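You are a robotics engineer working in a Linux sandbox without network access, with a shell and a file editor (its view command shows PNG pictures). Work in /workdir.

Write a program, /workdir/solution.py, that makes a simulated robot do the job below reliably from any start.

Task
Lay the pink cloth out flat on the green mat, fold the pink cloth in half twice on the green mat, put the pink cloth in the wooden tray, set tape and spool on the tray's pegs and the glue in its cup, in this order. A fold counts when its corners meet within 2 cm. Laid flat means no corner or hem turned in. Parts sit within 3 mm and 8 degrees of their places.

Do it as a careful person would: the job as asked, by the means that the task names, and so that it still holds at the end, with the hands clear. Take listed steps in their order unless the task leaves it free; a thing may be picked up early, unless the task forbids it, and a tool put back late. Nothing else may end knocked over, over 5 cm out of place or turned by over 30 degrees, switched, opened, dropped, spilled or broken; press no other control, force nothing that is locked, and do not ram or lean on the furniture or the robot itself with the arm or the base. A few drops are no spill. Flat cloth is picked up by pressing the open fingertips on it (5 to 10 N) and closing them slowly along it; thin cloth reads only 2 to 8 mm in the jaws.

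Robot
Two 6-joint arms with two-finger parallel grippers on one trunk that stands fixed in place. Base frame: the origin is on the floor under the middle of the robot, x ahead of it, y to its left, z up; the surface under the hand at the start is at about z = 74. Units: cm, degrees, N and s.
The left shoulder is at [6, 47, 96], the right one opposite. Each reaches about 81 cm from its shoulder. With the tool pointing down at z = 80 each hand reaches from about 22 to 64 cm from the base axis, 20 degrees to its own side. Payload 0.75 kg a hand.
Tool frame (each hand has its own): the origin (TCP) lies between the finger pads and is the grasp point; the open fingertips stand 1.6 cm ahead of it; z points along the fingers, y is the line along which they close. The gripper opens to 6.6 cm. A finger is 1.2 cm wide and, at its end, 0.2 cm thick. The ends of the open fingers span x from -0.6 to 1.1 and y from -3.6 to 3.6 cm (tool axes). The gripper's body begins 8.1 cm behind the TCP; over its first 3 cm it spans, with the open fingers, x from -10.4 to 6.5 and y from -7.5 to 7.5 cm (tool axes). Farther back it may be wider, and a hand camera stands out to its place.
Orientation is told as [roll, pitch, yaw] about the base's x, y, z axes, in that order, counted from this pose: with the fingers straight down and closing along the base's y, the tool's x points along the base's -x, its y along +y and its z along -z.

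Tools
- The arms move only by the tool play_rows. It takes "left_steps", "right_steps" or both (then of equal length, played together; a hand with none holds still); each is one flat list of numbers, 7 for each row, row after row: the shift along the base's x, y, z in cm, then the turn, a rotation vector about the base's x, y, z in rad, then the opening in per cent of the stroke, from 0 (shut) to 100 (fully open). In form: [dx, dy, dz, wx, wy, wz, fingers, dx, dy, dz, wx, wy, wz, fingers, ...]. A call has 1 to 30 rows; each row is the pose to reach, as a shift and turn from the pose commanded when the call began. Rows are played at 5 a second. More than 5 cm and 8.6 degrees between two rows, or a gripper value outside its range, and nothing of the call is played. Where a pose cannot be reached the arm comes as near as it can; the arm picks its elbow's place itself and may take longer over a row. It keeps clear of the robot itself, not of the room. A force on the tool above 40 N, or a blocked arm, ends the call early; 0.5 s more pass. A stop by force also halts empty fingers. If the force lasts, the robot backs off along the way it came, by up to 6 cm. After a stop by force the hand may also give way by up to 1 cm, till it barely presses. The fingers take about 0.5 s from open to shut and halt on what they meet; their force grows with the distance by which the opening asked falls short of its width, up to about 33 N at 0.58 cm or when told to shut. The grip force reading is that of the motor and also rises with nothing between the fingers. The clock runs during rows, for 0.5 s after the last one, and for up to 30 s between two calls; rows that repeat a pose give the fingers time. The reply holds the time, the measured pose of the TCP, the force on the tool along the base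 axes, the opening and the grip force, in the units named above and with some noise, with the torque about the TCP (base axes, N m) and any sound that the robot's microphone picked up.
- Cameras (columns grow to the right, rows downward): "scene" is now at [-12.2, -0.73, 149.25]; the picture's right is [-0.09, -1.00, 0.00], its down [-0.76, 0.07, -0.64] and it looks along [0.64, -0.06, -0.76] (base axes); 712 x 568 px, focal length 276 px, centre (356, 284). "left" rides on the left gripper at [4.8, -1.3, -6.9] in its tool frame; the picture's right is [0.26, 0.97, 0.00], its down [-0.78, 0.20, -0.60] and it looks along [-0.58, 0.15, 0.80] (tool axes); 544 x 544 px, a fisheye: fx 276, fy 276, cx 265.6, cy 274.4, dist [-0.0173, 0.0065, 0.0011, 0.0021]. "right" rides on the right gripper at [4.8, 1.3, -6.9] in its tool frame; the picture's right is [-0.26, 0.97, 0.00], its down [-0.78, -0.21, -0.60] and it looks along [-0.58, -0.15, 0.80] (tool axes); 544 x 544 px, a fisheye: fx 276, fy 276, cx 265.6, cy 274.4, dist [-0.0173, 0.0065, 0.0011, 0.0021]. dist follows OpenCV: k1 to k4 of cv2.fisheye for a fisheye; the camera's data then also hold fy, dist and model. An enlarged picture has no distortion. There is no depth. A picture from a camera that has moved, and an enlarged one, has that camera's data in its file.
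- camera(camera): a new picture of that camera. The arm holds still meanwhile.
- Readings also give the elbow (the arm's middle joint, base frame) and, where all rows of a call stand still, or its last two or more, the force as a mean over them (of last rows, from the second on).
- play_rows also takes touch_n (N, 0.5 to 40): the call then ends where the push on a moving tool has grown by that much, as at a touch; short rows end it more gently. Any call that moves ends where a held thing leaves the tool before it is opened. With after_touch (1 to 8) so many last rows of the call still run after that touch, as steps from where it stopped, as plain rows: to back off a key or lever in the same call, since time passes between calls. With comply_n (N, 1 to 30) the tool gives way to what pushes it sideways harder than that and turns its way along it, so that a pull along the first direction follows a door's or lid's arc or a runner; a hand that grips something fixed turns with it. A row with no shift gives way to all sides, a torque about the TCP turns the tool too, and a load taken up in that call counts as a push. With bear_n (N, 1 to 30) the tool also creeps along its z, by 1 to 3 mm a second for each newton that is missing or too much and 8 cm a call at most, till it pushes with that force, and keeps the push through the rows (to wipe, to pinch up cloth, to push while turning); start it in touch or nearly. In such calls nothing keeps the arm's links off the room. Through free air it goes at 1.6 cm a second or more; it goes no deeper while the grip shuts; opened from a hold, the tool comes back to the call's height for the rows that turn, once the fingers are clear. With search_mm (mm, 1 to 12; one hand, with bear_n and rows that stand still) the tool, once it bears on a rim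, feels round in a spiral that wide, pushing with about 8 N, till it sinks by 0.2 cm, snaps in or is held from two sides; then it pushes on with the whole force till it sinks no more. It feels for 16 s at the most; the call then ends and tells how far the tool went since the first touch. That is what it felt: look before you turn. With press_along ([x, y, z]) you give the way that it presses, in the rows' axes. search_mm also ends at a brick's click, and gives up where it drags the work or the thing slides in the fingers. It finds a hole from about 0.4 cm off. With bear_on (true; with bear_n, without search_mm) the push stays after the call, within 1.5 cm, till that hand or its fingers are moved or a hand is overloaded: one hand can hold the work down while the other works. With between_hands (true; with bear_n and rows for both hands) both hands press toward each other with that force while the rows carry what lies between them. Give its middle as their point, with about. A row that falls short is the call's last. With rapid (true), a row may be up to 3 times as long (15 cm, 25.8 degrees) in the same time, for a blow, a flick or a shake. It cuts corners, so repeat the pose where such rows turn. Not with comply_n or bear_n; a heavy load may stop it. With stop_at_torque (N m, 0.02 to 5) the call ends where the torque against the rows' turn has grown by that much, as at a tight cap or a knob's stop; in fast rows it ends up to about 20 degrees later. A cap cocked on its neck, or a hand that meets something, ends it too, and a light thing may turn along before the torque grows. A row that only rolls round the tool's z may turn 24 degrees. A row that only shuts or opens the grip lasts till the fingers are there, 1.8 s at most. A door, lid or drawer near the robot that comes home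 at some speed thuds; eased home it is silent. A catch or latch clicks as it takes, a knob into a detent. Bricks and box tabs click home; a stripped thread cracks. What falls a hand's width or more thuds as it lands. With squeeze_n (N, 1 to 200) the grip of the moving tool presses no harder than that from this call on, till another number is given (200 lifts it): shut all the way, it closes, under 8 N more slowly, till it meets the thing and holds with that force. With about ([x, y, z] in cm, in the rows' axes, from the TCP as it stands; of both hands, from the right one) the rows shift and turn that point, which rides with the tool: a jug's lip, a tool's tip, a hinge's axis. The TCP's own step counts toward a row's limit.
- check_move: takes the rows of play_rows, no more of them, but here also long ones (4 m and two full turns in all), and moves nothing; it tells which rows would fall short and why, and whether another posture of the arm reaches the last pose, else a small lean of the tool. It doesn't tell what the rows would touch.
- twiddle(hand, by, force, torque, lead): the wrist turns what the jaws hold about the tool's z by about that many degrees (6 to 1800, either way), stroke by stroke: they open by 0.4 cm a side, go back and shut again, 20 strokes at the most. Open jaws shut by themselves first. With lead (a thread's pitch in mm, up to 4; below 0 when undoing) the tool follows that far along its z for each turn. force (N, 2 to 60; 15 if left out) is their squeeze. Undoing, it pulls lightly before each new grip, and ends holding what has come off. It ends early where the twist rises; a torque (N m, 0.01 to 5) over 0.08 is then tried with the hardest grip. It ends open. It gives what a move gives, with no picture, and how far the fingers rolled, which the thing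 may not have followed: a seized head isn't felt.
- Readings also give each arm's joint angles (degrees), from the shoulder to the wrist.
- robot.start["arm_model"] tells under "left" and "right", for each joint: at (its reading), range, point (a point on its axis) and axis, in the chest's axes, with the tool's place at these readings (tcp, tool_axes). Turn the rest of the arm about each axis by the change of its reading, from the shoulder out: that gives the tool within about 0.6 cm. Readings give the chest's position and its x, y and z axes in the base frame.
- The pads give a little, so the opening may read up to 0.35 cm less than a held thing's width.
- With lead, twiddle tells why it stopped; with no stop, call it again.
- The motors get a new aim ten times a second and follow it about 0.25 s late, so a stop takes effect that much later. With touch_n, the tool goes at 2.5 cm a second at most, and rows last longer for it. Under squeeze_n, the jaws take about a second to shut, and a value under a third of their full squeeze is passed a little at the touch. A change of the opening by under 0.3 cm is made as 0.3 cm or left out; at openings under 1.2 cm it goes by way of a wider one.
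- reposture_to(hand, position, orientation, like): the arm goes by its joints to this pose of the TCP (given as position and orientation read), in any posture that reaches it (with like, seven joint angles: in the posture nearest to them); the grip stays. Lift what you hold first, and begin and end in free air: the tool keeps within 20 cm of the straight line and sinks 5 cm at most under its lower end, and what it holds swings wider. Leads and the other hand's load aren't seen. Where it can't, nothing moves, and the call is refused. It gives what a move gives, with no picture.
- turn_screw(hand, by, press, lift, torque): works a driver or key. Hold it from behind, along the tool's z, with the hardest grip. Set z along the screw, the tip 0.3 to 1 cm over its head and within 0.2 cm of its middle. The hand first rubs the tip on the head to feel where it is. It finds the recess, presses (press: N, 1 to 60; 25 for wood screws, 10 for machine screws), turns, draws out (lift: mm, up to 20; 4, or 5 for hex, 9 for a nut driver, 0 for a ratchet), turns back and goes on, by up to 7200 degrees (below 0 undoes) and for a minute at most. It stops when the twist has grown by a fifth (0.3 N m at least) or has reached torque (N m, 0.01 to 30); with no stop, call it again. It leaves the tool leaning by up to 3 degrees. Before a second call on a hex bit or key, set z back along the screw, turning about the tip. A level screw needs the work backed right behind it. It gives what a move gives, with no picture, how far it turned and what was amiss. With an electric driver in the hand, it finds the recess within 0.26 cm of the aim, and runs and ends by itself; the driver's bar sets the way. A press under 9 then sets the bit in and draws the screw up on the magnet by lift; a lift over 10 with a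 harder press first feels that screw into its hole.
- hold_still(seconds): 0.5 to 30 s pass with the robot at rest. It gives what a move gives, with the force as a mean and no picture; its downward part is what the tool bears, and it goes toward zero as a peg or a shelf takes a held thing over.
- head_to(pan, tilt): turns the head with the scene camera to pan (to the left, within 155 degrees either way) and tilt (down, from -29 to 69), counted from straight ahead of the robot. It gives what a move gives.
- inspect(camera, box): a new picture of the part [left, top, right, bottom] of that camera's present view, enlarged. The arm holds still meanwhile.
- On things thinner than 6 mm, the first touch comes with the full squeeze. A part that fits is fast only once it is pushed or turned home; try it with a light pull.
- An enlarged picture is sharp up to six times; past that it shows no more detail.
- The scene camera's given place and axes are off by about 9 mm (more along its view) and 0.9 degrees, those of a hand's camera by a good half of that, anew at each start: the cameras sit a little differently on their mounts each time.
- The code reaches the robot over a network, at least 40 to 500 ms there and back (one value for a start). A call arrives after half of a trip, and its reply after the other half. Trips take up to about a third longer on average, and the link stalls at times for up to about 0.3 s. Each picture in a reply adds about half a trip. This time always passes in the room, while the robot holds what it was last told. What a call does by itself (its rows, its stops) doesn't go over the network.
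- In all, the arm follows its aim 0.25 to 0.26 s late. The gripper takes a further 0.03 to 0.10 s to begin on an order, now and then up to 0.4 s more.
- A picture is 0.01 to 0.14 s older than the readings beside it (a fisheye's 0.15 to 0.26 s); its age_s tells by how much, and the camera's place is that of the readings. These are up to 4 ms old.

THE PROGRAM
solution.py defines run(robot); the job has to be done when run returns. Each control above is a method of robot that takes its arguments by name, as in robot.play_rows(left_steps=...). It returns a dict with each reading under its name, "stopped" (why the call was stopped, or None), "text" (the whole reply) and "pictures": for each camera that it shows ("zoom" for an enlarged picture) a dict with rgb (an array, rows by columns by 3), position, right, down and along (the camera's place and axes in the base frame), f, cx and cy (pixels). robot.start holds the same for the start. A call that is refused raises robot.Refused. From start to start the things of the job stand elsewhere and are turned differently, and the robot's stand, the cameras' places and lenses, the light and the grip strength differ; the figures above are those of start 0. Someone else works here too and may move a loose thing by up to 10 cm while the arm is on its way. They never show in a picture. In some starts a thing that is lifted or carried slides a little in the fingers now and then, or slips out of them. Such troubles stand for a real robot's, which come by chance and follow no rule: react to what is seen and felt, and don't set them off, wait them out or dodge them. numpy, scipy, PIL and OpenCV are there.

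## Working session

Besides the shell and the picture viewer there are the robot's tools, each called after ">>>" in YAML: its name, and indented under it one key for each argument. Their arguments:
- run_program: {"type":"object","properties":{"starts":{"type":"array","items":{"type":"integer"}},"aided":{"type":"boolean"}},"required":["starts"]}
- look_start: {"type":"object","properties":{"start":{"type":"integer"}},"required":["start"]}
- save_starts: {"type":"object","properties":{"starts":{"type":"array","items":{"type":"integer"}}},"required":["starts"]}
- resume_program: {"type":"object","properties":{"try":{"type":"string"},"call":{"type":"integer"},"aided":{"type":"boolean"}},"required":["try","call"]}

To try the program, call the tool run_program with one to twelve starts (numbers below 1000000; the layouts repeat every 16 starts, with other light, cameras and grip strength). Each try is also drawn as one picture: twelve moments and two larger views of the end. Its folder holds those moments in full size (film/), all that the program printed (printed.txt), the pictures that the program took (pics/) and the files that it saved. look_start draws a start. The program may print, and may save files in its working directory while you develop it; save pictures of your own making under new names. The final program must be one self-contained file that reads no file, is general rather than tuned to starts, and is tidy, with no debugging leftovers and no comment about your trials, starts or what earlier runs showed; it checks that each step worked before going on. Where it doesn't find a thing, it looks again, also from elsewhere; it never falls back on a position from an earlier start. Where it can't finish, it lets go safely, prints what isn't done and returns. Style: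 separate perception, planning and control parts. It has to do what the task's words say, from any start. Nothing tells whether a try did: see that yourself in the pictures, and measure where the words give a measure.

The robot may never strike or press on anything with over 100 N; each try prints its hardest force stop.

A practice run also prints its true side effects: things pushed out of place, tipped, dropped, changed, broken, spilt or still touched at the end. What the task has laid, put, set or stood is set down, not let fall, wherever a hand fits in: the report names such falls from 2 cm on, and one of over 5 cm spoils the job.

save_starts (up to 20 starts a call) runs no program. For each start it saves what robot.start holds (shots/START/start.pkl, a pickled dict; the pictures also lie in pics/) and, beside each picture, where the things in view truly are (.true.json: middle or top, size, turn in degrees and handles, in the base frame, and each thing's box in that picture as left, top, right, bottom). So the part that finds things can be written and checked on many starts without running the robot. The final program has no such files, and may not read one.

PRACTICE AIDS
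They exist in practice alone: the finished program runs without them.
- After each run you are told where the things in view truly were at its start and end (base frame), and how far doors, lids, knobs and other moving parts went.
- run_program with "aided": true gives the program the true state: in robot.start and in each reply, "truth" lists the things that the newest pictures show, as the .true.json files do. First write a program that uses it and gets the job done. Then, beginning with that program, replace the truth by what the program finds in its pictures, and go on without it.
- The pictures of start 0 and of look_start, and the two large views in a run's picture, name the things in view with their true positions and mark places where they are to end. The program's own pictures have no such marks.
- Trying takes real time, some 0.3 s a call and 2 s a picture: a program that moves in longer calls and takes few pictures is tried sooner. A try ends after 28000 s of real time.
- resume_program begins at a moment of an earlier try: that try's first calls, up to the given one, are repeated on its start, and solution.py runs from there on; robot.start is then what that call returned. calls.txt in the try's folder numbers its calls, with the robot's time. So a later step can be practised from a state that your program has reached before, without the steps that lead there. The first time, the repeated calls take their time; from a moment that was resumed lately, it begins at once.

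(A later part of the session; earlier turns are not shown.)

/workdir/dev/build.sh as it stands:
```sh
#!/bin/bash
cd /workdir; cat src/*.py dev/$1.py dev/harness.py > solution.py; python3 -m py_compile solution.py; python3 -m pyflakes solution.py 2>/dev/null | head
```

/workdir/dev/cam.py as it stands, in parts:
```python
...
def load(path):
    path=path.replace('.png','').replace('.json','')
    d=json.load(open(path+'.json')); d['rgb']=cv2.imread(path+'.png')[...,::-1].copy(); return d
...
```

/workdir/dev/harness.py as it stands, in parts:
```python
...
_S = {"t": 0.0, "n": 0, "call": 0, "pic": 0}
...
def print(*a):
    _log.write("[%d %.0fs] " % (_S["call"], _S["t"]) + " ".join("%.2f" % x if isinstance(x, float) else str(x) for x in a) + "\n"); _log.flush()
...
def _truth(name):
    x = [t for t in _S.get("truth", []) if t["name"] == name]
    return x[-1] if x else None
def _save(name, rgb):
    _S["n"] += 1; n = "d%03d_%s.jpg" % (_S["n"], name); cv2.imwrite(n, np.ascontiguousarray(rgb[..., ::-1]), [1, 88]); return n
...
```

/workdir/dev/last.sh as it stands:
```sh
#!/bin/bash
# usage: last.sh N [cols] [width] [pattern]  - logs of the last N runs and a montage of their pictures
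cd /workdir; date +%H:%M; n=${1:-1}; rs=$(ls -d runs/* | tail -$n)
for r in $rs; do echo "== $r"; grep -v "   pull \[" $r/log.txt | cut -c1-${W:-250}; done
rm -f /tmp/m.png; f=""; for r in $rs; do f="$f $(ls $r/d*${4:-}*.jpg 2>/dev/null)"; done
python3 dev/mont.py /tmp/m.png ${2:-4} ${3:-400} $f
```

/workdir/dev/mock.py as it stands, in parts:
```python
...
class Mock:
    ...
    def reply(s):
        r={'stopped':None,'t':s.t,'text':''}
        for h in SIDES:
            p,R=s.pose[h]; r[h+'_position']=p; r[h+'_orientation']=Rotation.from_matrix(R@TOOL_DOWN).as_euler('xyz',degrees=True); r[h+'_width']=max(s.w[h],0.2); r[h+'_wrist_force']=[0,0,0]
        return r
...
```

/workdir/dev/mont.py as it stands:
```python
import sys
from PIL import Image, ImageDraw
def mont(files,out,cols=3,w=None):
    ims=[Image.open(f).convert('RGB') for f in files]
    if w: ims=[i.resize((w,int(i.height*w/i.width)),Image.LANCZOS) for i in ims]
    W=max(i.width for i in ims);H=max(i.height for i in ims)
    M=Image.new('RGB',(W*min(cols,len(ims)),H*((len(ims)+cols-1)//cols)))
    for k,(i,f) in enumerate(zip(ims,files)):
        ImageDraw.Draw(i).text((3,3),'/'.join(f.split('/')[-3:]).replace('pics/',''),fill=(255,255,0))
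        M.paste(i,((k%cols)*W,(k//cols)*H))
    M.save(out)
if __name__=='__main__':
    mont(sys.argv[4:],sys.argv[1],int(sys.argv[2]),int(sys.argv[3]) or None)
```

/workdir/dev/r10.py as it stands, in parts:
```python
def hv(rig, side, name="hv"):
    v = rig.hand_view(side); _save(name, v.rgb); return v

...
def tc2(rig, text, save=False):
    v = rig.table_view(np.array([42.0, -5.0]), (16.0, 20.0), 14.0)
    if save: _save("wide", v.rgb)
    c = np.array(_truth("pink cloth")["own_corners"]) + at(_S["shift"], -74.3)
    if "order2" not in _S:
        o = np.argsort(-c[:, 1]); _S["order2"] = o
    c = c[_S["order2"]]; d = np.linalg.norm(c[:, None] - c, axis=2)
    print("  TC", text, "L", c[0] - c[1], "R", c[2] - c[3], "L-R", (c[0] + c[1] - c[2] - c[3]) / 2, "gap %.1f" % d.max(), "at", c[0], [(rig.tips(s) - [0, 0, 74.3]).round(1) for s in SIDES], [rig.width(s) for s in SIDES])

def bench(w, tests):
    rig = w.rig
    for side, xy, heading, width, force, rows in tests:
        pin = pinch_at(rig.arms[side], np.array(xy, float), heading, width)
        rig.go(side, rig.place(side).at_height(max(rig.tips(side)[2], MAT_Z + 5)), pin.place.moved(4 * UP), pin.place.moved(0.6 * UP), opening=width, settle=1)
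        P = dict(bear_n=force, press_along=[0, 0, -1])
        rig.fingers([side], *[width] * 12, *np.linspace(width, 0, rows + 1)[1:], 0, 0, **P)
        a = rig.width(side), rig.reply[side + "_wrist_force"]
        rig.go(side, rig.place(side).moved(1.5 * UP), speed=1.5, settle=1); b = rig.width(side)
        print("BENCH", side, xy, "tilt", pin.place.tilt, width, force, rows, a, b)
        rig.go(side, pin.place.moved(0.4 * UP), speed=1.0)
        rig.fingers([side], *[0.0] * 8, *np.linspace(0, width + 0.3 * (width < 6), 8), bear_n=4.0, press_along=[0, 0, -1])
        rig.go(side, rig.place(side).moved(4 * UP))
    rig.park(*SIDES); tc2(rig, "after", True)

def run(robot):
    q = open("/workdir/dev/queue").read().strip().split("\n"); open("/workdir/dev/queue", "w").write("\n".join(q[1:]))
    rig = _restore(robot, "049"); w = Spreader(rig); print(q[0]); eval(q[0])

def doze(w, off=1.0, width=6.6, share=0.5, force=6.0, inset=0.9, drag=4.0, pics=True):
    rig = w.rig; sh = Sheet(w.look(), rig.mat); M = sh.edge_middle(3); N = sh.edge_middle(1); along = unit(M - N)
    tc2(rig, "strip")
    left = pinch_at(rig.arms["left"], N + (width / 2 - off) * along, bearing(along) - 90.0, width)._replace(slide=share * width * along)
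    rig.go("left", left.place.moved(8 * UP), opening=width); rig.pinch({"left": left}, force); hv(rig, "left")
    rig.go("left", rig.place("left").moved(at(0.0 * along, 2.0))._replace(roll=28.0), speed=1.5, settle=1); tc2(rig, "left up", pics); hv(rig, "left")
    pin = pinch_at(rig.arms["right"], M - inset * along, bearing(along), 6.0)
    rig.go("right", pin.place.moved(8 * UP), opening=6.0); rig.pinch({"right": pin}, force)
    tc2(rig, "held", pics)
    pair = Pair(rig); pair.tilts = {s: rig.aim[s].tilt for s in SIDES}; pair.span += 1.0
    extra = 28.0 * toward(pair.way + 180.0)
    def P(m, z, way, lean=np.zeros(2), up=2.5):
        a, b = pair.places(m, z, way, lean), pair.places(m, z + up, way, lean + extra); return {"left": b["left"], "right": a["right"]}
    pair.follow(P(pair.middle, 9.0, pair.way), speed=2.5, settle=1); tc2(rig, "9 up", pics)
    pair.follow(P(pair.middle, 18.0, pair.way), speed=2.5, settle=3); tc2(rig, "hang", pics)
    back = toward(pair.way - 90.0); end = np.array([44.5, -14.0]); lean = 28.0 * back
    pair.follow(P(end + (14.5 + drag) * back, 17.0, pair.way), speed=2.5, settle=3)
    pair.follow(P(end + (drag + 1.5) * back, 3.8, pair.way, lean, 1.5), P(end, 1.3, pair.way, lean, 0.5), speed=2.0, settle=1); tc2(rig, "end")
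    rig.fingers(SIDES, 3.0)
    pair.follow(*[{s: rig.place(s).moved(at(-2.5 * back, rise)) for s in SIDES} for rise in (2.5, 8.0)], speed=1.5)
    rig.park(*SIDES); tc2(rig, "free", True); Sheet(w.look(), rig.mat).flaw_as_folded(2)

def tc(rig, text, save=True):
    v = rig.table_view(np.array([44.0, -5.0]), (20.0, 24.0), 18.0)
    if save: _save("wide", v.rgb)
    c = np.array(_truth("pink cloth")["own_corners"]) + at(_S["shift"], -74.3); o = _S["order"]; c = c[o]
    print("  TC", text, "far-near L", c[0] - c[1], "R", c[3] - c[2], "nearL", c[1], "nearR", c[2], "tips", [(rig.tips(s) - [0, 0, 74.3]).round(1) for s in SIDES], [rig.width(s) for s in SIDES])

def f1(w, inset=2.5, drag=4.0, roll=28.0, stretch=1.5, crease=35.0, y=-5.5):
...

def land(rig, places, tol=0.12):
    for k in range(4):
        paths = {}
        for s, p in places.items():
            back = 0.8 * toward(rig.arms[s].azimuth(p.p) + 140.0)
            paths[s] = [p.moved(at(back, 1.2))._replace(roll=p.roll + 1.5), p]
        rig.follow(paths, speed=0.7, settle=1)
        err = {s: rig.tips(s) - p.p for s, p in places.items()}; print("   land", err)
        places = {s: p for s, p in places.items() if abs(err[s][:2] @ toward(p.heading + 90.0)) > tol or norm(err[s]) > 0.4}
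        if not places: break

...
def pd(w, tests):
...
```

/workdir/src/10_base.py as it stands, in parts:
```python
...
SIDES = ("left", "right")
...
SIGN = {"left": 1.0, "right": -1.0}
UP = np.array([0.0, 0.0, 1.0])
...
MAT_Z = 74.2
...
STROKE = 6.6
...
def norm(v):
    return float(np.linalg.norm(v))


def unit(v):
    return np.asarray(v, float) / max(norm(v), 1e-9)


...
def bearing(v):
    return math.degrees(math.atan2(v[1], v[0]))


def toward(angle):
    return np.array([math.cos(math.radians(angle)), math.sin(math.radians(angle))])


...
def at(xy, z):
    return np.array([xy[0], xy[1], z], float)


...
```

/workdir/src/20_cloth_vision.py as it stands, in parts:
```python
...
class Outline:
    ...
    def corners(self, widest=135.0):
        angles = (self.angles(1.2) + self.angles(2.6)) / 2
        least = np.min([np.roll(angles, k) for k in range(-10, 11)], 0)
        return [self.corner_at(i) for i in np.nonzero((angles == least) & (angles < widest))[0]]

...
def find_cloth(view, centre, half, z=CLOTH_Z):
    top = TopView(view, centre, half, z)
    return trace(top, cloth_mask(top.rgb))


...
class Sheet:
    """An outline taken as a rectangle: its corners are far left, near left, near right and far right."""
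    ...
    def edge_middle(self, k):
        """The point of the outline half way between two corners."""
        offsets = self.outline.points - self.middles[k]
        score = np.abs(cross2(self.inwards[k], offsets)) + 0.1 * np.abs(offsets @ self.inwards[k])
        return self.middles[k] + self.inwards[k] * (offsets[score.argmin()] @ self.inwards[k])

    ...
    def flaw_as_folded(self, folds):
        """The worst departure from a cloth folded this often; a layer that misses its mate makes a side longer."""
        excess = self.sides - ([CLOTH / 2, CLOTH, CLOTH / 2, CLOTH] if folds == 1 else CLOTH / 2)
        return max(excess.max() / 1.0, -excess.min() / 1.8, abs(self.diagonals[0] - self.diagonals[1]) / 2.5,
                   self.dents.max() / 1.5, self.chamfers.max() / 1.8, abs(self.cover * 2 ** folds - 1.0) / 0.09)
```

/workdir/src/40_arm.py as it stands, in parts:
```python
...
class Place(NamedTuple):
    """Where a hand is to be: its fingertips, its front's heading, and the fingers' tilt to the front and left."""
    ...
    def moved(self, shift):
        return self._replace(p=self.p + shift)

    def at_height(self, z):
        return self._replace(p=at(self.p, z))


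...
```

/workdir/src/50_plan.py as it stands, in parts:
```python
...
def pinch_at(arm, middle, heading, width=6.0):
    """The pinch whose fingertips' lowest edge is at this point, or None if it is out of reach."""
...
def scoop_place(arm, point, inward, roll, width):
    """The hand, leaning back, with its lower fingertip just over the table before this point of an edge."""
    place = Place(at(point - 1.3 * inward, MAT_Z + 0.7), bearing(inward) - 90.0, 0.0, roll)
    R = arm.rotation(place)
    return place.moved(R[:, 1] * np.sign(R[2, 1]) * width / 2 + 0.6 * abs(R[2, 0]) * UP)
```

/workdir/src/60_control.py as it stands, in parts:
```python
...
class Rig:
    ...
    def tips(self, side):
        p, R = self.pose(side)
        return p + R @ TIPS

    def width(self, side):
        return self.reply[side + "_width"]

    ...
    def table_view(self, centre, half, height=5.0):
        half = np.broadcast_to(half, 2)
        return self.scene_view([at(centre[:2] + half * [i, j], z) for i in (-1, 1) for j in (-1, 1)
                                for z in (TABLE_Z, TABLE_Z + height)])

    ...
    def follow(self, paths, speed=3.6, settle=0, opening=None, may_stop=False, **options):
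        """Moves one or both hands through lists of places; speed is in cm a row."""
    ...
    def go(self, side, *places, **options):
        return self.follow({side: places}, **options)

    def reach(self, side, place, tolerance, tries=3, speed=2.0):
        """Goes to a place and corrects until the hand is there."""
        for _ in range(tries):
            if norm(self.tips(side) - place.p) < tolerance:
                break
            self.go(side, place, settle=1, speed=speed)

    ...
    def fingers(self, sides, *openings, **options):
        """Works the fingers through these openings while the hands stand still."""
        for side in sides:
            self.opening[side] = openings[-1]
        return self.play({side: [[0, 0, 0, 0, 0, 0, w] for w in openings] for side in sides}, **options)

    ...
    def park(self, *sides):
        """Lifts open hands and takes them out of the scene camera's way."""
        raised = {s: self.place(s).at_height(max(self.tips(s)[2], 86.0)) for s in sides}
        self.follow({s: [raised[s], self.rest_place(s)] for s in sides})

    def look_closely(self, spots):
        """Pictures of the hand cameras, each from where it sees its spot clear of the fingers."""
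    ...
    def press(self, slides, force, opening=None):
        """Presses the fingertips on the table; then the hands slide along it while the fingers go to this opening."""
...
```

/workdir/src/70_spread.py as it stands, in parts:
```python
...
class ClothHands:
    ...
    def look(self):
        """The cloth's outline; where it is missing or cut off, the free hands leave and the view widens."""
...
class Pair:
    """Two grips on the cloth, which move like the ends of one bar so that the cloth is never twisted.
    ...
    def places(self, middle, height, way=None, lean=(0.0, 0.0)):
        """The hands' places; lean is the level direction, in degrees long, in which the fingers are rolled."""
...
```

```bash
cd /workdir; python3 - <<'E'
s=open('dev/r10.py').read()
keep=s[:s.index('def bench')]+s[s.index('def run(robot)'):s.index('def doze')]+s[s.index('def tc(rig'):s.index('def f1(')]+s[s.index('def land('):s.index('def pd(')]
keep+='''
def shut(rig, sides, force, width=STROKE):
    P = dict(bear_n=force, press_along=[0, 0, -1])
    rig.fingers(sides, *[width] * 10, **P); print("   pressed", [(rig.tips(s), rig.reply[s + "_wrist_force"][2]) for s in sides])
    if rig.fingers(sides, *np.linspace(width, 0, 8)[1:], 0, 0, **P): rig.fingers(sides, 0.0, 0.0)
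    print("   shut", [(rig.tips(s), rig.width(s)) for s in sides])

def tent_look(rig, side, spot, centre):
    v = rig.look_closely({side: spot})[side]; _save(side, v.rgb)
    o = find_cloth(v, centre, 26.0)
    return o

def true_mid(rig):
    rig.table_view(np.array([42.0, -5.0]), (16.0, 20.0), 14.0)
    c = np.array(_truth("pink cloth")["own_corners"])[:, :2] + _S["shift"]
    return c.mean(0)

def f2(w, h=7.0, push=4.2, inset=2.0, force=4.0, regrip=True, way=110.0, stretch=1.0, roll=45.0, low=1.5, h2=5.0, H=14.0, drag=0.5, inm=1.5):
    rig = w.rig; sh = Sheet(w.look(), rig.mat); M = sh.edge_middle(1); N = sh.edge_middle(3); along = unit(N - M); tc2(rig, "strip"); print("M", M, "N", N, true_mid(rig))
    place = scoop_place(rig.arms["left"], M, along, 30.0, 3.5)
    rig.go("left", place.moved(8.0 * UP), place, opening=3.5, settle=2); rig.reach("left", place, 0.3, tries=1)
    rig.press({"left": push * along}, 2.0)
    rig.fingers(["left"], 2.0, 1.0, 0.0, 0.0)
    rig.go("left", rig.place("left").at_height(MAT_Z + h), speed=1.5, settle=2); tc2(rig, "tent", True)
    N = N - 0.036 * h * h * along
    pin = pinch_at(rig.arms["right"], N - inset * along, bearing(along), STROKE)
    v = rig.look_closely({"right": pin.place.moved(at(5.0 * along, 0))})["right"]; _save("right", v.rgb); find_cloth(v, N, 26.0)
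    t = true_mid(rig); print("pin", pin.middle, pin.place.tilt, "true mid", t)
    pin = pinch_at(rig.arms["right"], pin.middle + ((t - pin.middle) @ toward(bearing(along) + 90)) * toward(bearing(along) + 90), bearing(along), STROKE)
    rig.go("right", pin.place.moved(6 * UP), pin.place.moved(2.5 * UP), opening=STROKE)
    land(rig, {"right": pin.place.moved(0.6 * UP)}); hv(rig, "right")
    shut(rig, ["right"], force); tc2(rig, "held")
    if regrip:
        rig.follow({"right": [rig.place("right").at_height(MAT_Z + h2)], "left": [rig.place("left").at_height(MAT_Z + 2.5)]}, speed=1.5)
        rig.fingers(["left"], 3.0)
        rig.go("left", rig.place("left").moved(at(-4.0 * along, 0.5)), rig.place("left").moved(at(-4.0 * along, 9)), speed=1.5)
        g = rig.tips("right")[:2] - along * math.sqrt((17.0 - inset - inm) ** 2 - (h2 + 1) ** 2)
        over = Place(at(g, MAT_Z + 9), bearing(along), 28.0)
        rig.go("left", over.moved(at(-2 * along, 2)), opening=STROKE, settle=2); tc2(rig, "tent2", True); hv(rig, "left")
        land(rig, {"left": over.at_height(MAT_Z + 1.0)}); hv(rig, "left")
        shut(rig, ["left"], force); tc2(rig, "held2")
    pair = Pair(rig); pair.tilts = {s: rig.aim[s].tilt for s in SIDES}
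    pair.span = norm(rig.tips("left") - rig.tips("right")) + stretch
    extra = (0.0 if regrip else 30.0) * toward(pair.way + 180.0)
    def P(m, z, way, lean=np.zeros(2), up=0.0 if regrip else 2.5):
        a, b = pair.places(m, z, way, lean), pair.places(m, z + up, way, lean + extra); return {"left": b["left"], "right": a["right"]}
    pair.follow(P(pair.middle, 9.0, pair.way), P(pair.middle, H + 4.0, pair.way), speed=2.5, settle=3); tc2(rig, "hang", True)
    back = toward(way - 90.0); end = np.array([43.0, -5.0]) - back * 7.25; lean = roll * back
    pair.follow(P(end + (H + drag) * back, H + 3.0, way), speed=2.5, settle=3); tc2(rig, "start", True)
    pts = [(H + drag - (H + 0.5) * math.sin(a), 1.0 + (H - 0.5) * math.cos(a), a / 1.37) for a in (0.0, 0.35, 0.7, 1.05, 1.37)]
    pair.follow(*[P(end + d * back, z, way, lean * u) for d, z, u in pts], P(end, low, way, lean), speed=2.0, settle=1); tc2(rig, "end", True)
    rig.fingers(SIDES, 2.5)
    pair.follow(*[{s: rig.place(s).moved(at(-2.5 * back, rise)) for s in SIDES} for rise in (2.5, 8.0)], speed=1.5)
    rig.park(*SIDES); tc2(rig, "free", True); Sheet(w.look(), rig.mat).flaw_as_folded(2)
'''
open('dev/r11.py','w').write(keep)
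E
dev/build.sh r11; printf 'f2(w)\n' > dev/queue; cat dev/t7.py | head -30; sed -n 28,36p runs/076_start7/calls.txt | cut -c1-150; ls runs/076_start7 | head -30
```

```text
exec(open('/workdir/dev/mock.py').read())
import traceback
for n in (0,3):
    m,rig=mock_rig(n); rig.scene=View(m.start['pictures']['scene'])
    print(rig.mat)
    m.poly=square((46,-8))
    sp=Spreader(rig); sheet=sp.run(); print(sheet.sides, sheet.flaw_as_open())
    def attempt(f,*a):
        try: r=f(*a); print(f.__name__,'ok',m.t); return r
        except Trouble as t: print(f.__name__,'TROUBLE',t)
        except Exception: traceback.print_exc()
    o=sp.look(); h=share_hems(o,rig.arms); attempt(sp.lay_from_hem,o,h[0])
    f=Folder(rig,1.0)
    attempt(f.fold_once,sheet)
    m.poly=square((40.5,-5.5),8.75,17.5); strip=Sheet(f.look(),rig.mat); print(strip.flaw_as_folded(1))
    attempt(f.fold_again,strip)
    m.poly=square((42.5,-7.2),8.75); p=Sheet(f.look(),rig.mat); print(p.flaw_as_folded(2))
    s=Stower(rig); attempt(s.scoop,p)
    rig.find_tray=lambda park=True: Frame(rig.mat.to_base([7,-37]),rig.mat.yaw)
    attempt(s.draw_into,rig.find_tray()); attempt(s.fetch,p.outline,rig.find_tray())
    print(m.worst)
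28 62.9 s play_rows
29 67.0 s play_rows
30 67.2 s camera
31 69.4 s play_rows
32 70.5 s play_rows
33 75.3 s play_rows
34 76.5 s play_rows
35 81.3 s play_rows
36 86.8 s play_rows
calls.txt
d001_scene.jpg
d002_hv.jpg
d003_scene.jpg
film
film.png
log.txt
pics
printed.txt
solution.py
state.pkl
```

>>> resume_program:
  try: "076_start7"
  call: 32
  aided: true

```text
start 7: the program ran to its end; ended at 80 s after 10 calls; force stops 0; side effects: kit cloth is still touched; picture: runs/079_start7/film.png
truly, at the start (base frame, cm): pink cloth middle [47.5, 32.1, 76.5], its own corners [[36.7, 33.5, 74.3], [43.6, 27.7, 74.1], [43.6, 23.8, 74.6], [50.9, 37.3, 74.1]], 20% lying open; green mat top [49.0, -10.0, 74.2], turned -90.0 degrees; wooden tray top [56.0, -47.0, 74.5], turned -90.0 degrees; narrow green tape roll middle [29.9, -39.7, 74.8], turned -175.0 degrees; copper wire spool middle [30.6, -46.9, 76.0], turned 172.0 degrees; small white glue bottle middle [30.0, -54.9, 78.7], turned -167.0 degrees; wooden tray middle [51.5, -47.0, 75.7], turned -90.0 degrees
truly, at the end (base frame, cm): pink cloth middle [51.2, 11.5, 75.2], its own corners [[64.6, 21.4, 74.1], [56.7, 5.7, 74.3], [36.5, -2.5, 74.3], [38.8, 8.8, 76.0]], 33% lying open; green mat top [49.0, -10.0, 74.2], turned -90.0 degrees; narrow green tape roll middle [29.9, -39.7, 74.8], turned -175.0 degrees; copper wire spool middle [30.6, -46.9, 76.0], turned 172.0 degrees; small white glue bottle middle [30.0, -54.9, 78.7], turned -167.0 degrees
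EXC : pin.place.moved(at(5.0 * along, 0))})["right"]; _save("right", v.rgb); find_cloth(v, N, 26.0)
                                   ^^^^^^^^^
AttributeError: 'NoneType' object has no attribute 'place'
```

```bash
cd /workdir; W=330 dev/last.sh 1 4 400
```

```text
00:02
== runs/079_start7
[1 72s] f2(w)
[2 72s]   look d001_scene.jpg cover 0.25 [[64.6, 21.4, 74.1], [56.7, 5.7, 74.3], [36.5, -2.5, 74.3], [38.7, 8.8, 76.0]] 0.33
[3 72s]   TC strip L [25.9 12.6 -1.9] R [20.2  8.2  0. ] L-R [ 5.05 13.5   0.75] gap 36.9 at [64.25 23.29 -0.2 ] [array([32.6, 42.5, 28.8]), array([36.3,  0.9,  0.6])] [5.95, 4.99]
[4 72s] M [41.06  7.  ] N [61.46 15.2 ] [48.78 10.24]
[7 77s]     pressed [('left', array([39.49, 14.06, 87.2 ]), [-4.1, 7.7, 2.3])]
[10 80s]   TC tent L [25.8 12.6 -1.9] R [20.2  8.2  0. ] L-R [ 5.1  13.5   0.75] gap 36.9 at [64.25 23.29 -0.2 ] [array([39.6, 14. , 12.9]), array([36.6,  0.6,  0.5])] [0.0, 4.99]
[10 80s] Traceback (most recent call last):
  File "solution.py", line 2044, in run
    try: _run(_Robot(robot))
         ~~~~^^^^^^^^^^^^^^^
  File "solution.py", line 1860, in run
    rig = _restore(robot, "049"); w = Spreader(rig); print(q[0]); eval(q[0])
                                                                  ~~~~^^^^^^
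  File "<string>", line 1, in <module>
  File "solution.py", line 1928, in f2
    v = rig.look_closely({"right": pin.place.moved(at(5.0 * along, 0))})["right"]; _save("right", v.rgb); find_cloth(v, N, 26.0)
                                   ^^^^^^^^^
AttributeError: 'NoneType' object has no attribute 'place'

[10 80s] real time 150
```

View /tmp/m.png

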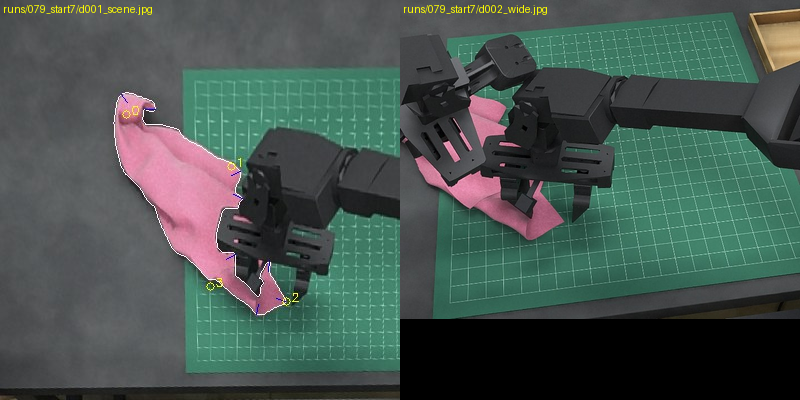

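```bash
cd /workdir; tail -12 runs/076_start7/calls.txt; cut -c1-260 runs/076_start7/log.txt | tail -8; printf 'f2(w)\n' > dev/queue
```

```text
84 183.5 s play_rows
85 183.7 s inspect
86 185.3 s play_rows
87 185.5 s inspect
88 186.9 s play_rows
89 187.0 s inspect
90 187.5 s camera
91 188.7 s play_rows
92 190.8 s play_rows
93 194.5 s play_rows
94 194.7 s inspect
95 195.0 s inspect
[22 184s]   TC z 8 far-near L [ 0.7 -0.4  0. ] R [ 1.2 -0.9 -0.6] nearL [49.05 12.39  0.  ] nearR [ 48.35 -22.01   1.1 ] tips [array([38.4,  9.9,  8.4]), array([ 38.4, -20.9,   8. ])] [0.18, 0.16]
[24 185s]   TC z 4 far-near L [ 0.5 -0.5  0. ] R [ 1.2 -0.9 -0.6] nearL [49.05 12.39  0.  ] nearR [ 48.35 -22.11   1.1 ] tips [array([36.6,  9.8,  3.8]), array([ 36.9, -20.9,   4.1])] [0.18, 0.16]
[26 187s]   TC end far-near L [ 0.5 -0.5  0. ] R [ 1.2 -1.  -0.6] nearL [49.05 12.39  0.  ] nearR [ 48.25 -22.01   1.1 ] tips [array([36.4,  9.7,  1.4]), array([ 37. , -20.8,   1.5])] [0.18, 0.16]
[31 194s]   TC free far-near L [ 0.6 -0.5  0. ] R [ 1.2 -1.  -0.5] nearL [48.95 12.39  0.  ] nearR [ 48.25 -21.91   1.1 ] tips [array([32.9, 42.8, 28.2]), array([ 32.5, -43.1,  27.8])] [2.47, 2.47]
[32 194s]   look d003_scene.jpg cover 0.48 [[49.3, 10.5, 74.3], [49.9, 10.0, 74.3], [49.8, -24.8, 74.9], [48.6, -23.8, 75.4]] 0.50
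[32 194s]   folded? 1 flaw 0.62 cover 0.480 sides [16.39 35.3  17.01 34.95] diag [38.82 38.96] dents [0.06 0.19 0.06 0.51] cham [0.49 0.22 0.59 0.48] ext 20.3 TRUE gap 1.6 rel [[16.4, 0.4, 0.0], [17.0, -0.1, 0.0], [16.9, -34.9, 0.6], [15.7, -33.9, 1.1]]
[32 194s] STRIP
[32 194s] real time 88
```

>>> resume_program:
  try: "076_start7"
  call: 95
  aided: true

```text
start 7: the program ran to its end; ended at 266 s after 44 calls; force stops 0; side effects: none; picture: runs/080_start7/film.png
truly, at the start (base frame, cm): pink cloth middle [47.5, 32.1, 76.5], its own corners [[36.7, 33.5, 74.3], [43.6, 27.7, 74.1], [43.6, 23.8, 74.6], [50.9, 37.3, 74.1]], 20% lying open; green mat top [49.0, -10.0, 74.2], turned -90.0 degrees; wooden tray top [56.0, -47.0, 74.5], turned -90.0 degrees; narrow green tape roll middle [29.9, -39.7, 74.8], turned -175.0 degrees; copper wire spool middle [30.6, -46.9, 76.0], turned 172.0 degrees; small white glue bottle middle [30.0, -54.9, 78.7], turned -167.0 degrees; wooden tray middle [51.5, -47.0, 75.7], turned -90.0 degrees
truly, at the end (base frame, cm): pink cloth middle [44.3, -9.9, 75.8], its own corners [[48.8, 9.4, 74.4], [53.3, -16.1, 74.3], [53.4, -15.1, 74.4], [47.8, -22.2, 75.4]], 27% lying open; green mat top [49.0, -10.0, 74.2], turned -90.0 degrees; wooden tray top [56.0, -47.0, 74.5], turned -90.0 degrees; narrow green tape roll middle [29.9, -39.7, 74.8], turned -175.0 degrees; copper wire spool middle [30.6, -46.9, 76.0], turned 172.0 degrees; small white glue bottle middle [30.0, -54.9, 78.7], turned -167.0 degrees; wooden tray middle [51.5, -47.0, 75.7], turned -90.0 degrees
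EXC olution.py", line 1097, in follow
    raise Trouble(stopped)
<run_path>.Trouble: stopped in row 6 (right hand): the arm was blocked (hand on the other arm); the commanded pose is now the measured one
```

```bash
cd /workdir; W=330 dev/last.sh 1 4 400
```

```text
00:10
== runs/080_start7
[1 196s] f2(w)
[2 196s]   look d001_scene.jpg cover 0.48 [[49.3, 10.5, 74.3], [49.9, 10.0, 74.3], [49.8, -24.8, 74.9], [48.6, -23.8, 75.4]] 0.50
[3 196s]   TC strip L [-0.6  0.5  0. ] R [-1.2  1.   0.5] L-R [ 0.4  34.55 -0.85] gap 35.3 at [48.95 12.39  0.  ] [array([32.9, 42.8, 28.3]), array([ 32.6, -43.1,  28. ])] [2.47, 2.47]
[4 196s] M [33.01 -5.66] N [49.86 -5.28] [49.05 -5.13]
[7 208s]     pressed [('left', array([36.53, -5.71, 75.13]), [-6.9, 13.3, 4.2])]
[10 212s]   TC tent L [-0.3  0.5  0. ] R [-1.2  1.   0.4] L-R [ 1.65 33.65 -0.8 ] gap 34.4 at [48.55 12.39  0.  ] [array([37.3, -4.6,  5.5]), array([ 32.6, -43.1,  28.2])] [0.23, 2.47]
[13 217s] pin [46.09 -5.36] 0.00 true mid [47.73 -4.68]
[15 221s]    land {'right': array([ 0.3 , -0.48, -0.01])}
[16 223s]    land {'right': array([-0.03, -0.18,  0.02])}
[17 225s]    land {'right': array([0.11, 0.07, 0.08])}
[19 227s]    pressed [(array([46.2 , -4.65, 74.45]), 3.4)]
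[20 228s]    shut [(array([46.3 , -4.53, 74.44]), 5.59)]
[21 228s]   TC held L [-0.3  0.6  0. ] R [-1.3  1.   0.5] L-R [ 1.   32.6  -0.75] gap 33.4 at [48.05 12.09  0.  ] [array([37.5, -4.8,  6.2]), array([46.3, -4.5,  0.1])] [0.23, 5.59]
[26 236s]   TC tent2 L [-0.7  2.1  0. ] R [-2.1 -1.1  1.1] L-R [ 0.6  29.7  -0.55] gap 31.3 at [48.75 11.09  0.  ] [array([33.3, -5.2, 12.1]), array([46.2, -4.3,  4.6])] [6.6, 1.04]
[28 237s]    land {'left': array([-0.84, -0.56, 11.29])}
[29 238s]    land {'left': array([-0.83, -0.58, 11.32])}
[30 239s]    land {'left': array([-0.82, -0.59, 11.34])}
[31 240s]    land {'left': array([-0.82, -0.6 , 11.35])}
[33 243s]    pressed [(array([33.34, -5.5 , 84.75]), 3.0)]
[34 245s]    shut [(array([33.42, -5.43, 83.54]), 0.0)]
[35 245s]   TC held2 L [-0.8  2.2  0. ] R [-2.3 -1.5  1.1] L-R [ 0.45 29.45 -0.55] gap 31.3 at [48.75 11.09  0.  ] [array([33.4, -5.4,  9.2]), array([46.3, -4.2,  4.9])] [0.0, 1.04]
[37 249s]   TC hang L [-1.9 14.8 -3.2] R [ -4.7 -17.9  -0.8] L-R [-0.2  15.25  0.1 ] gap 31.6 at [48.65 11.29  0.  ] [array([32.6, -5.1, 17.1]), array([47.4, -4.1, 17.3])] [0.0, 1.04]
[39 253s]   TC start L [-6.1 23.3 -2.2] R [-6.9 -8.3  0.4] L-R [ 0.6 15.8  0.2] gap 31.6 at [48.45 11.29  0.  ] [array([47.2,  4.7, 17.2]), array([52. , -9.4, 16.5])] [0.0, 0.99]
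[41 257s]   TC end L [-3.3 25.8  0.1] R [-5.  -7.   1.1] L-R [ 0.25 15.2  -0.5 ] gap 31.6 at [48.55 11.29  0.1 ] [array([35. , -0.3,  6.5]), array([ 40.3, -13.7,   8.2])] [0.0, 0.99]
[44 266s]    STOP stopped in row 6 (right hand): the arm was blocked (hand on the other arm); the commanded pose is now the measured one
[44 266s] Traceback (most recent call last):
  File "solution.py", line 2044, in run
    try: _run(_Robot(robot))
         ~~~~^^^^^^^^^^^^^^^
  File "solution.py", line 1860, in run
    rig = _restore(robot, "049"); w = Spreader(rig); print(q[0]); eval(q[0])
                                                                  ~~~~^^^^^^
  File "<string>", line 1, in <module>
  File "solution.py", line 1954, in f2
    pair.follow(*[{s: rig.place(s).moved(at(-2.5 * back, rise)) for s in SIDES} for rise in (2.5, 8.0)], speed=1.5)
    ~~~~~~~~~~~^^^^^^^^^^^^^^^^^^^^^^^^^^^^^^^^^^^^^^^^^^^^^^^^^^^^^^^^^^^^^^^^^^^^^^^^^^^^^^^^^^^^^^^^^^^^^^^^^^^^
  File "solution.py", line 1339, in follow
    self.rig.follow({side: [step[side] for step in steps] for side in SIDES}, **options)
    ~~~~~~~~~~~~~~~^^^^^^^^^^^^^^^^^^^^^^^^^^^^^^^^^^^^^^^^^^^^^^^^^^^^^^^^^^^^^^^^^^^^^
  File "solution.py", line 1097, in follow
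    raise Trouble(stopped)
<run_path>.Trouble: stopped in row 6 (right hand): the arm was blocked (hand on the other arm); the commanded pose is now the measured one

[44 266s] real time 224
```

View /tmp/m.png

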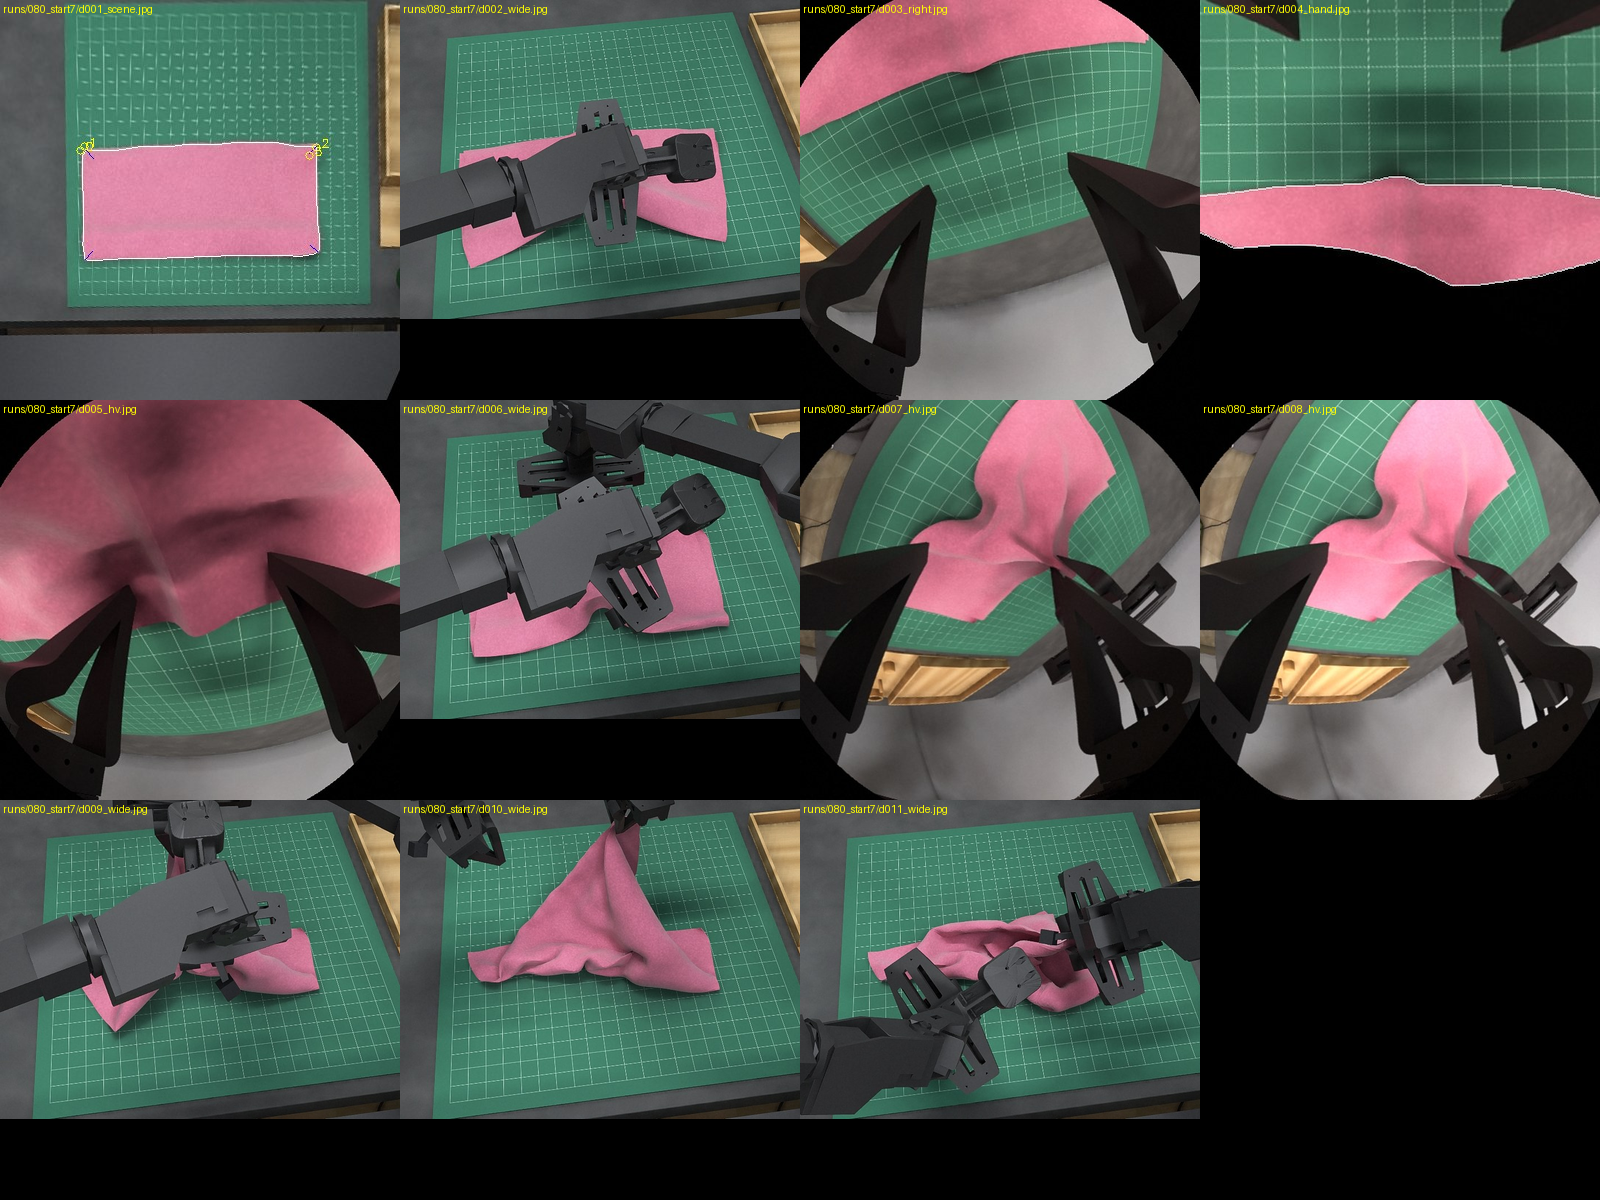

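```bash
cd /workdir; sed -n 108,120p runs/080_start7/calls.txt; cat runs/080_start7/printed.txt | head -20; python3 - <<'E'
import json,glob
d=json.load(open(glob.glob('/workdir/shots/0/pics/*scene*.true.json')[0]) if glob.glob('/workdir/shots/0/pics/*scene*.true.json') else open(glob.glob('/workdir/shots/0/**/*.true.json',recursive=True)[0]))
print([x for x in (d if isinstance(d,list) else d['things']) if 'cloth' in x['name']])
E
```

```text
108 217.4 s inspect
109 219.1 s play_rows
110 220.9 s play_rows
111 223.1 s play_rows
112 225.2 s play_rows
113 225.3 s camera
114 226.7 s play_rows
115 228.3 s play_rows
116 228.5 s inspect
117 230.1 s play_rows
118 231.2 s play_rows
119 233.9 s play_rows
120 235.5 s play_rows
EXC olution.py", line 1097, in follow
    raise Trouble(stopped)
<run_path>.Trouble: stopped in row 6 (right hand): the arm was blocked (hand on the other arm); the commanded pose is now the measured one

[{'name': 'pink cloth', 'centre': [48.3, 33.6, 76.1], 'corners': [[42.6, 21.3, 76.7], [57.4, 28.1, 74.2], [57.8, 38.6, 76.4], [37.5, 38.9, 75.9]], 'top_z': 80.7, 'own_corners': [[37.5, 38.9, 75.9], [41.9, 29.7, 75.0], [42.6, 21.3, 76.7], [56.2, 37.4, 74.1]], 'lies_open': 0.23, 'box': [206, 271, 277, 323]}]
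```

```bash
cd /workdir; python3 - <<'E'
s=open('dev/r11.py').read()
s=s[:s.index('def tent_look')]
s=s.replace('o = np.argsort(-c[:, 1])','o = np.argsort(-c[:, 1] if np.ptp(c[:, 1]) > np.ptp(c[:, 0]) else -c[:, 0])').replace("np.array([42.0, -5.0]), (16.0, 20.0), 14.0","np.array([44.0, -4.0]), (20.0, 20.0), 14.0")
s+='''
def true_mid(rig):
    rig.table_view(np.array([44.0, -4.0]), (20.0, 20.0), 14.0)
    c = np.array(_truth("pink cloth")["own_corners"])[:, :2] + _S["shift"]
    return c.mean(0)

def rot(w, half=11.0, goal=(45.5, -3.0), force=2.0):
    rig = w.rig; sh = Sheet(w.look(), rig.mat); tc2(rig, "strip")
    C = sh.corners.mean(0); way = bearing(sh.middles[0] - sh.middles[2]); end = 180.0 + rig.mat.yaw
    def P(u, z):
        c, a = C + u * (np.array(goal) - C), way + u * (end - way)
        return {s: Place(at(c + SIGN[s] * (half + 0.3 * u) * toward(a), z), a - 90.0 - (170.0 if s == "left" else 0.0)) for s in SIDES}
    rig.follow({s: [P(0, MAT_Z + 8)[s], P(0, MAT_Z + 0.9)[s]] for s in SIDES}, opening=0.0, settle=1)
    B = dict(bear_n=force, press_along=[0, 0, -1])
    rig.fingers(SIDES, *[0.0] * 8, **B); z = {s: rig.tips(s)[2] for s in SIDES}; print(z)
    rig.follow({s: [P(u, z[s])[s] for u in np.linspace(0, 1, 7)[1:]] for s in SIDES}, speed=1.3, **B)
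    print("at", [(rig.tips(s) - P(1, MAT_Z)[s].p, rig.reply[s + "_wrist_force"]) for s in SIDES])
    rig.park(*SIDES); tc2(rig, "turned", True); Sheet(w.look(), rig.mat).flaw_as_folded(1)
'''
open('dev/r11.py','w').write(s)
E
dev/build.sh r11; printf 'rot(w)\n' > dev/queue
```

```text
(no output)
```

>>> resume_program:
  try: "076_start7"
  call: 95
  aided: true

```text
start 7: the program ran to its end; ended at 216 s after 9 calls; force stops 0; side effects: none; picture: runs/081_start7/film.png
truly, at the start (base frame, cm): pink cloth middle [47.5, 32.1, 76.5], its own corners [[36.7, 33.5, 74.3], [43.6, 27.7, 74.1], [43.6, 23.8, 74.6], [50.9, 37.3, 74.1]], 20% lying open; green mat top [49.0, -10.0, 74.2], turned -90.0 degrees; wooden tray top [56.0, -47.0, 74.5], turned -90.0 degrees; narrow green tape roll middle [29.9, -39.7, 74.8], turned -175.0 degrees; copper wire spool middle [30.6, -46.9, 76.0], turned 172.0 degrees; small white glue bottle middle [30.0, -54.9, 78.7], turned -167.0 degrees; wooden tray middle [51.5, -47.0, 75.7], turned -90.0 degrees
truly, at the end (base frame, cm): pink cloth middle [46.6, -4.2, 74.5], its own corners [[29.6, 4.6, 74.3], [29.9, 5.0, 74.3], [64.5, 2.9, 74.7], [63.5, 1.8, 75.4]], 49% lying open; green mat top [49.0, -10.0, 74.2], turned -90.0 degrees; wooden tray top [56.0, -47.0, 74.5], turned -90.0 degrees; narrow green tape roll middle [29.9, -39.7, 74.8], turned -175.0 degrees; copper wire spool middle [30.6, -46.9, 76.0], turned 172.0 degrees; small white glue bottle middle [30.0, -54.9, 78.7], turned -167.0 degrees; wooden tray middle [51.5, -47.0, 75.7], turned -90.0 degrees
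```

```bash
cd /workdir; W=330 dev/last.sh 1 3 500; tail -3 runs/081*/calls.txt
```

```text
00:13
== runs/081_start7
[1 196s] rot(w)
[2 196s]   look d001_scene.jpg cover 0.48 [[49.3, 10.5, 74.3], [49.9, 10.0, 74.3], [49.8, -24.8, 74.9], [48.6, -23.8, 75.4]] 0.50
[3 196s]   TC strip L [-0.6  0.5  0. ] R [-1.2  1.   0.5] L-R [ 0.4  34.55 -0.85] gap 35.3 at [48.95 12.39  0.  ] [array([32.9, 42.8, 28.3]), array([ 32.6, -43.1,  28. ])] [2.47, 2.47]
[5 206s]    pull ('left', 'right') span 22.6 [[-3.9, 5.6, 8.0], [-0.5, -2.2, 6.0]] [0.0, 0.0]
[5 206s] {'left': np.float64(74.34279213895795), 'right': np.float64(74.37918824236861)}
[6 210s] at [(array([0.77, 0.1 , 0.07]), [-5.3, 10.3, 5.6]), (array([0.36, 0.06, 0.34]), [-12.0, -10.0, 4.4])]
[8 215s]   TC turned L [-0.3 -0.4  0. ] R [-1.  -1.1  0.7] L-R [-34.25   2.45  -0.75] gap 34.9 at [29.25  6.49  0.  ] [array([32.2, 43.1, 28.2]), array([ 32.5, -43.4,  28.4])] [0.0, 0.0]
[9 215s]   look d003_scene.jpg cover 0.49 [[29.6, 4.6, 74.3], [29.9, 5.0, 74.3], [64.5, 2.9, 74.7], [63.5, 1.8, 75.4]] 0.49
[9 215s]   folded? 1 flaw 17.40 cover 0.487 sides [34.9  16.57 34.77 17.29] diag [38.36 39.09] dents [0.39 0.24 0.18 0.2 ] cham [ 0.7   0.72 -0.03  0.4 ] ext 20.2 TRUE gap 1.6 rel [[0.5, -0.0, 0.0], [0.8, 0.4, 0.0], [35.4, -1.7, 0.4], [34.4, -2.8, 1.1]]
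[9 215s] real time 33
102 215.1 s play_rows
103 215.2 s inspect
104 215.6 s inspect
```

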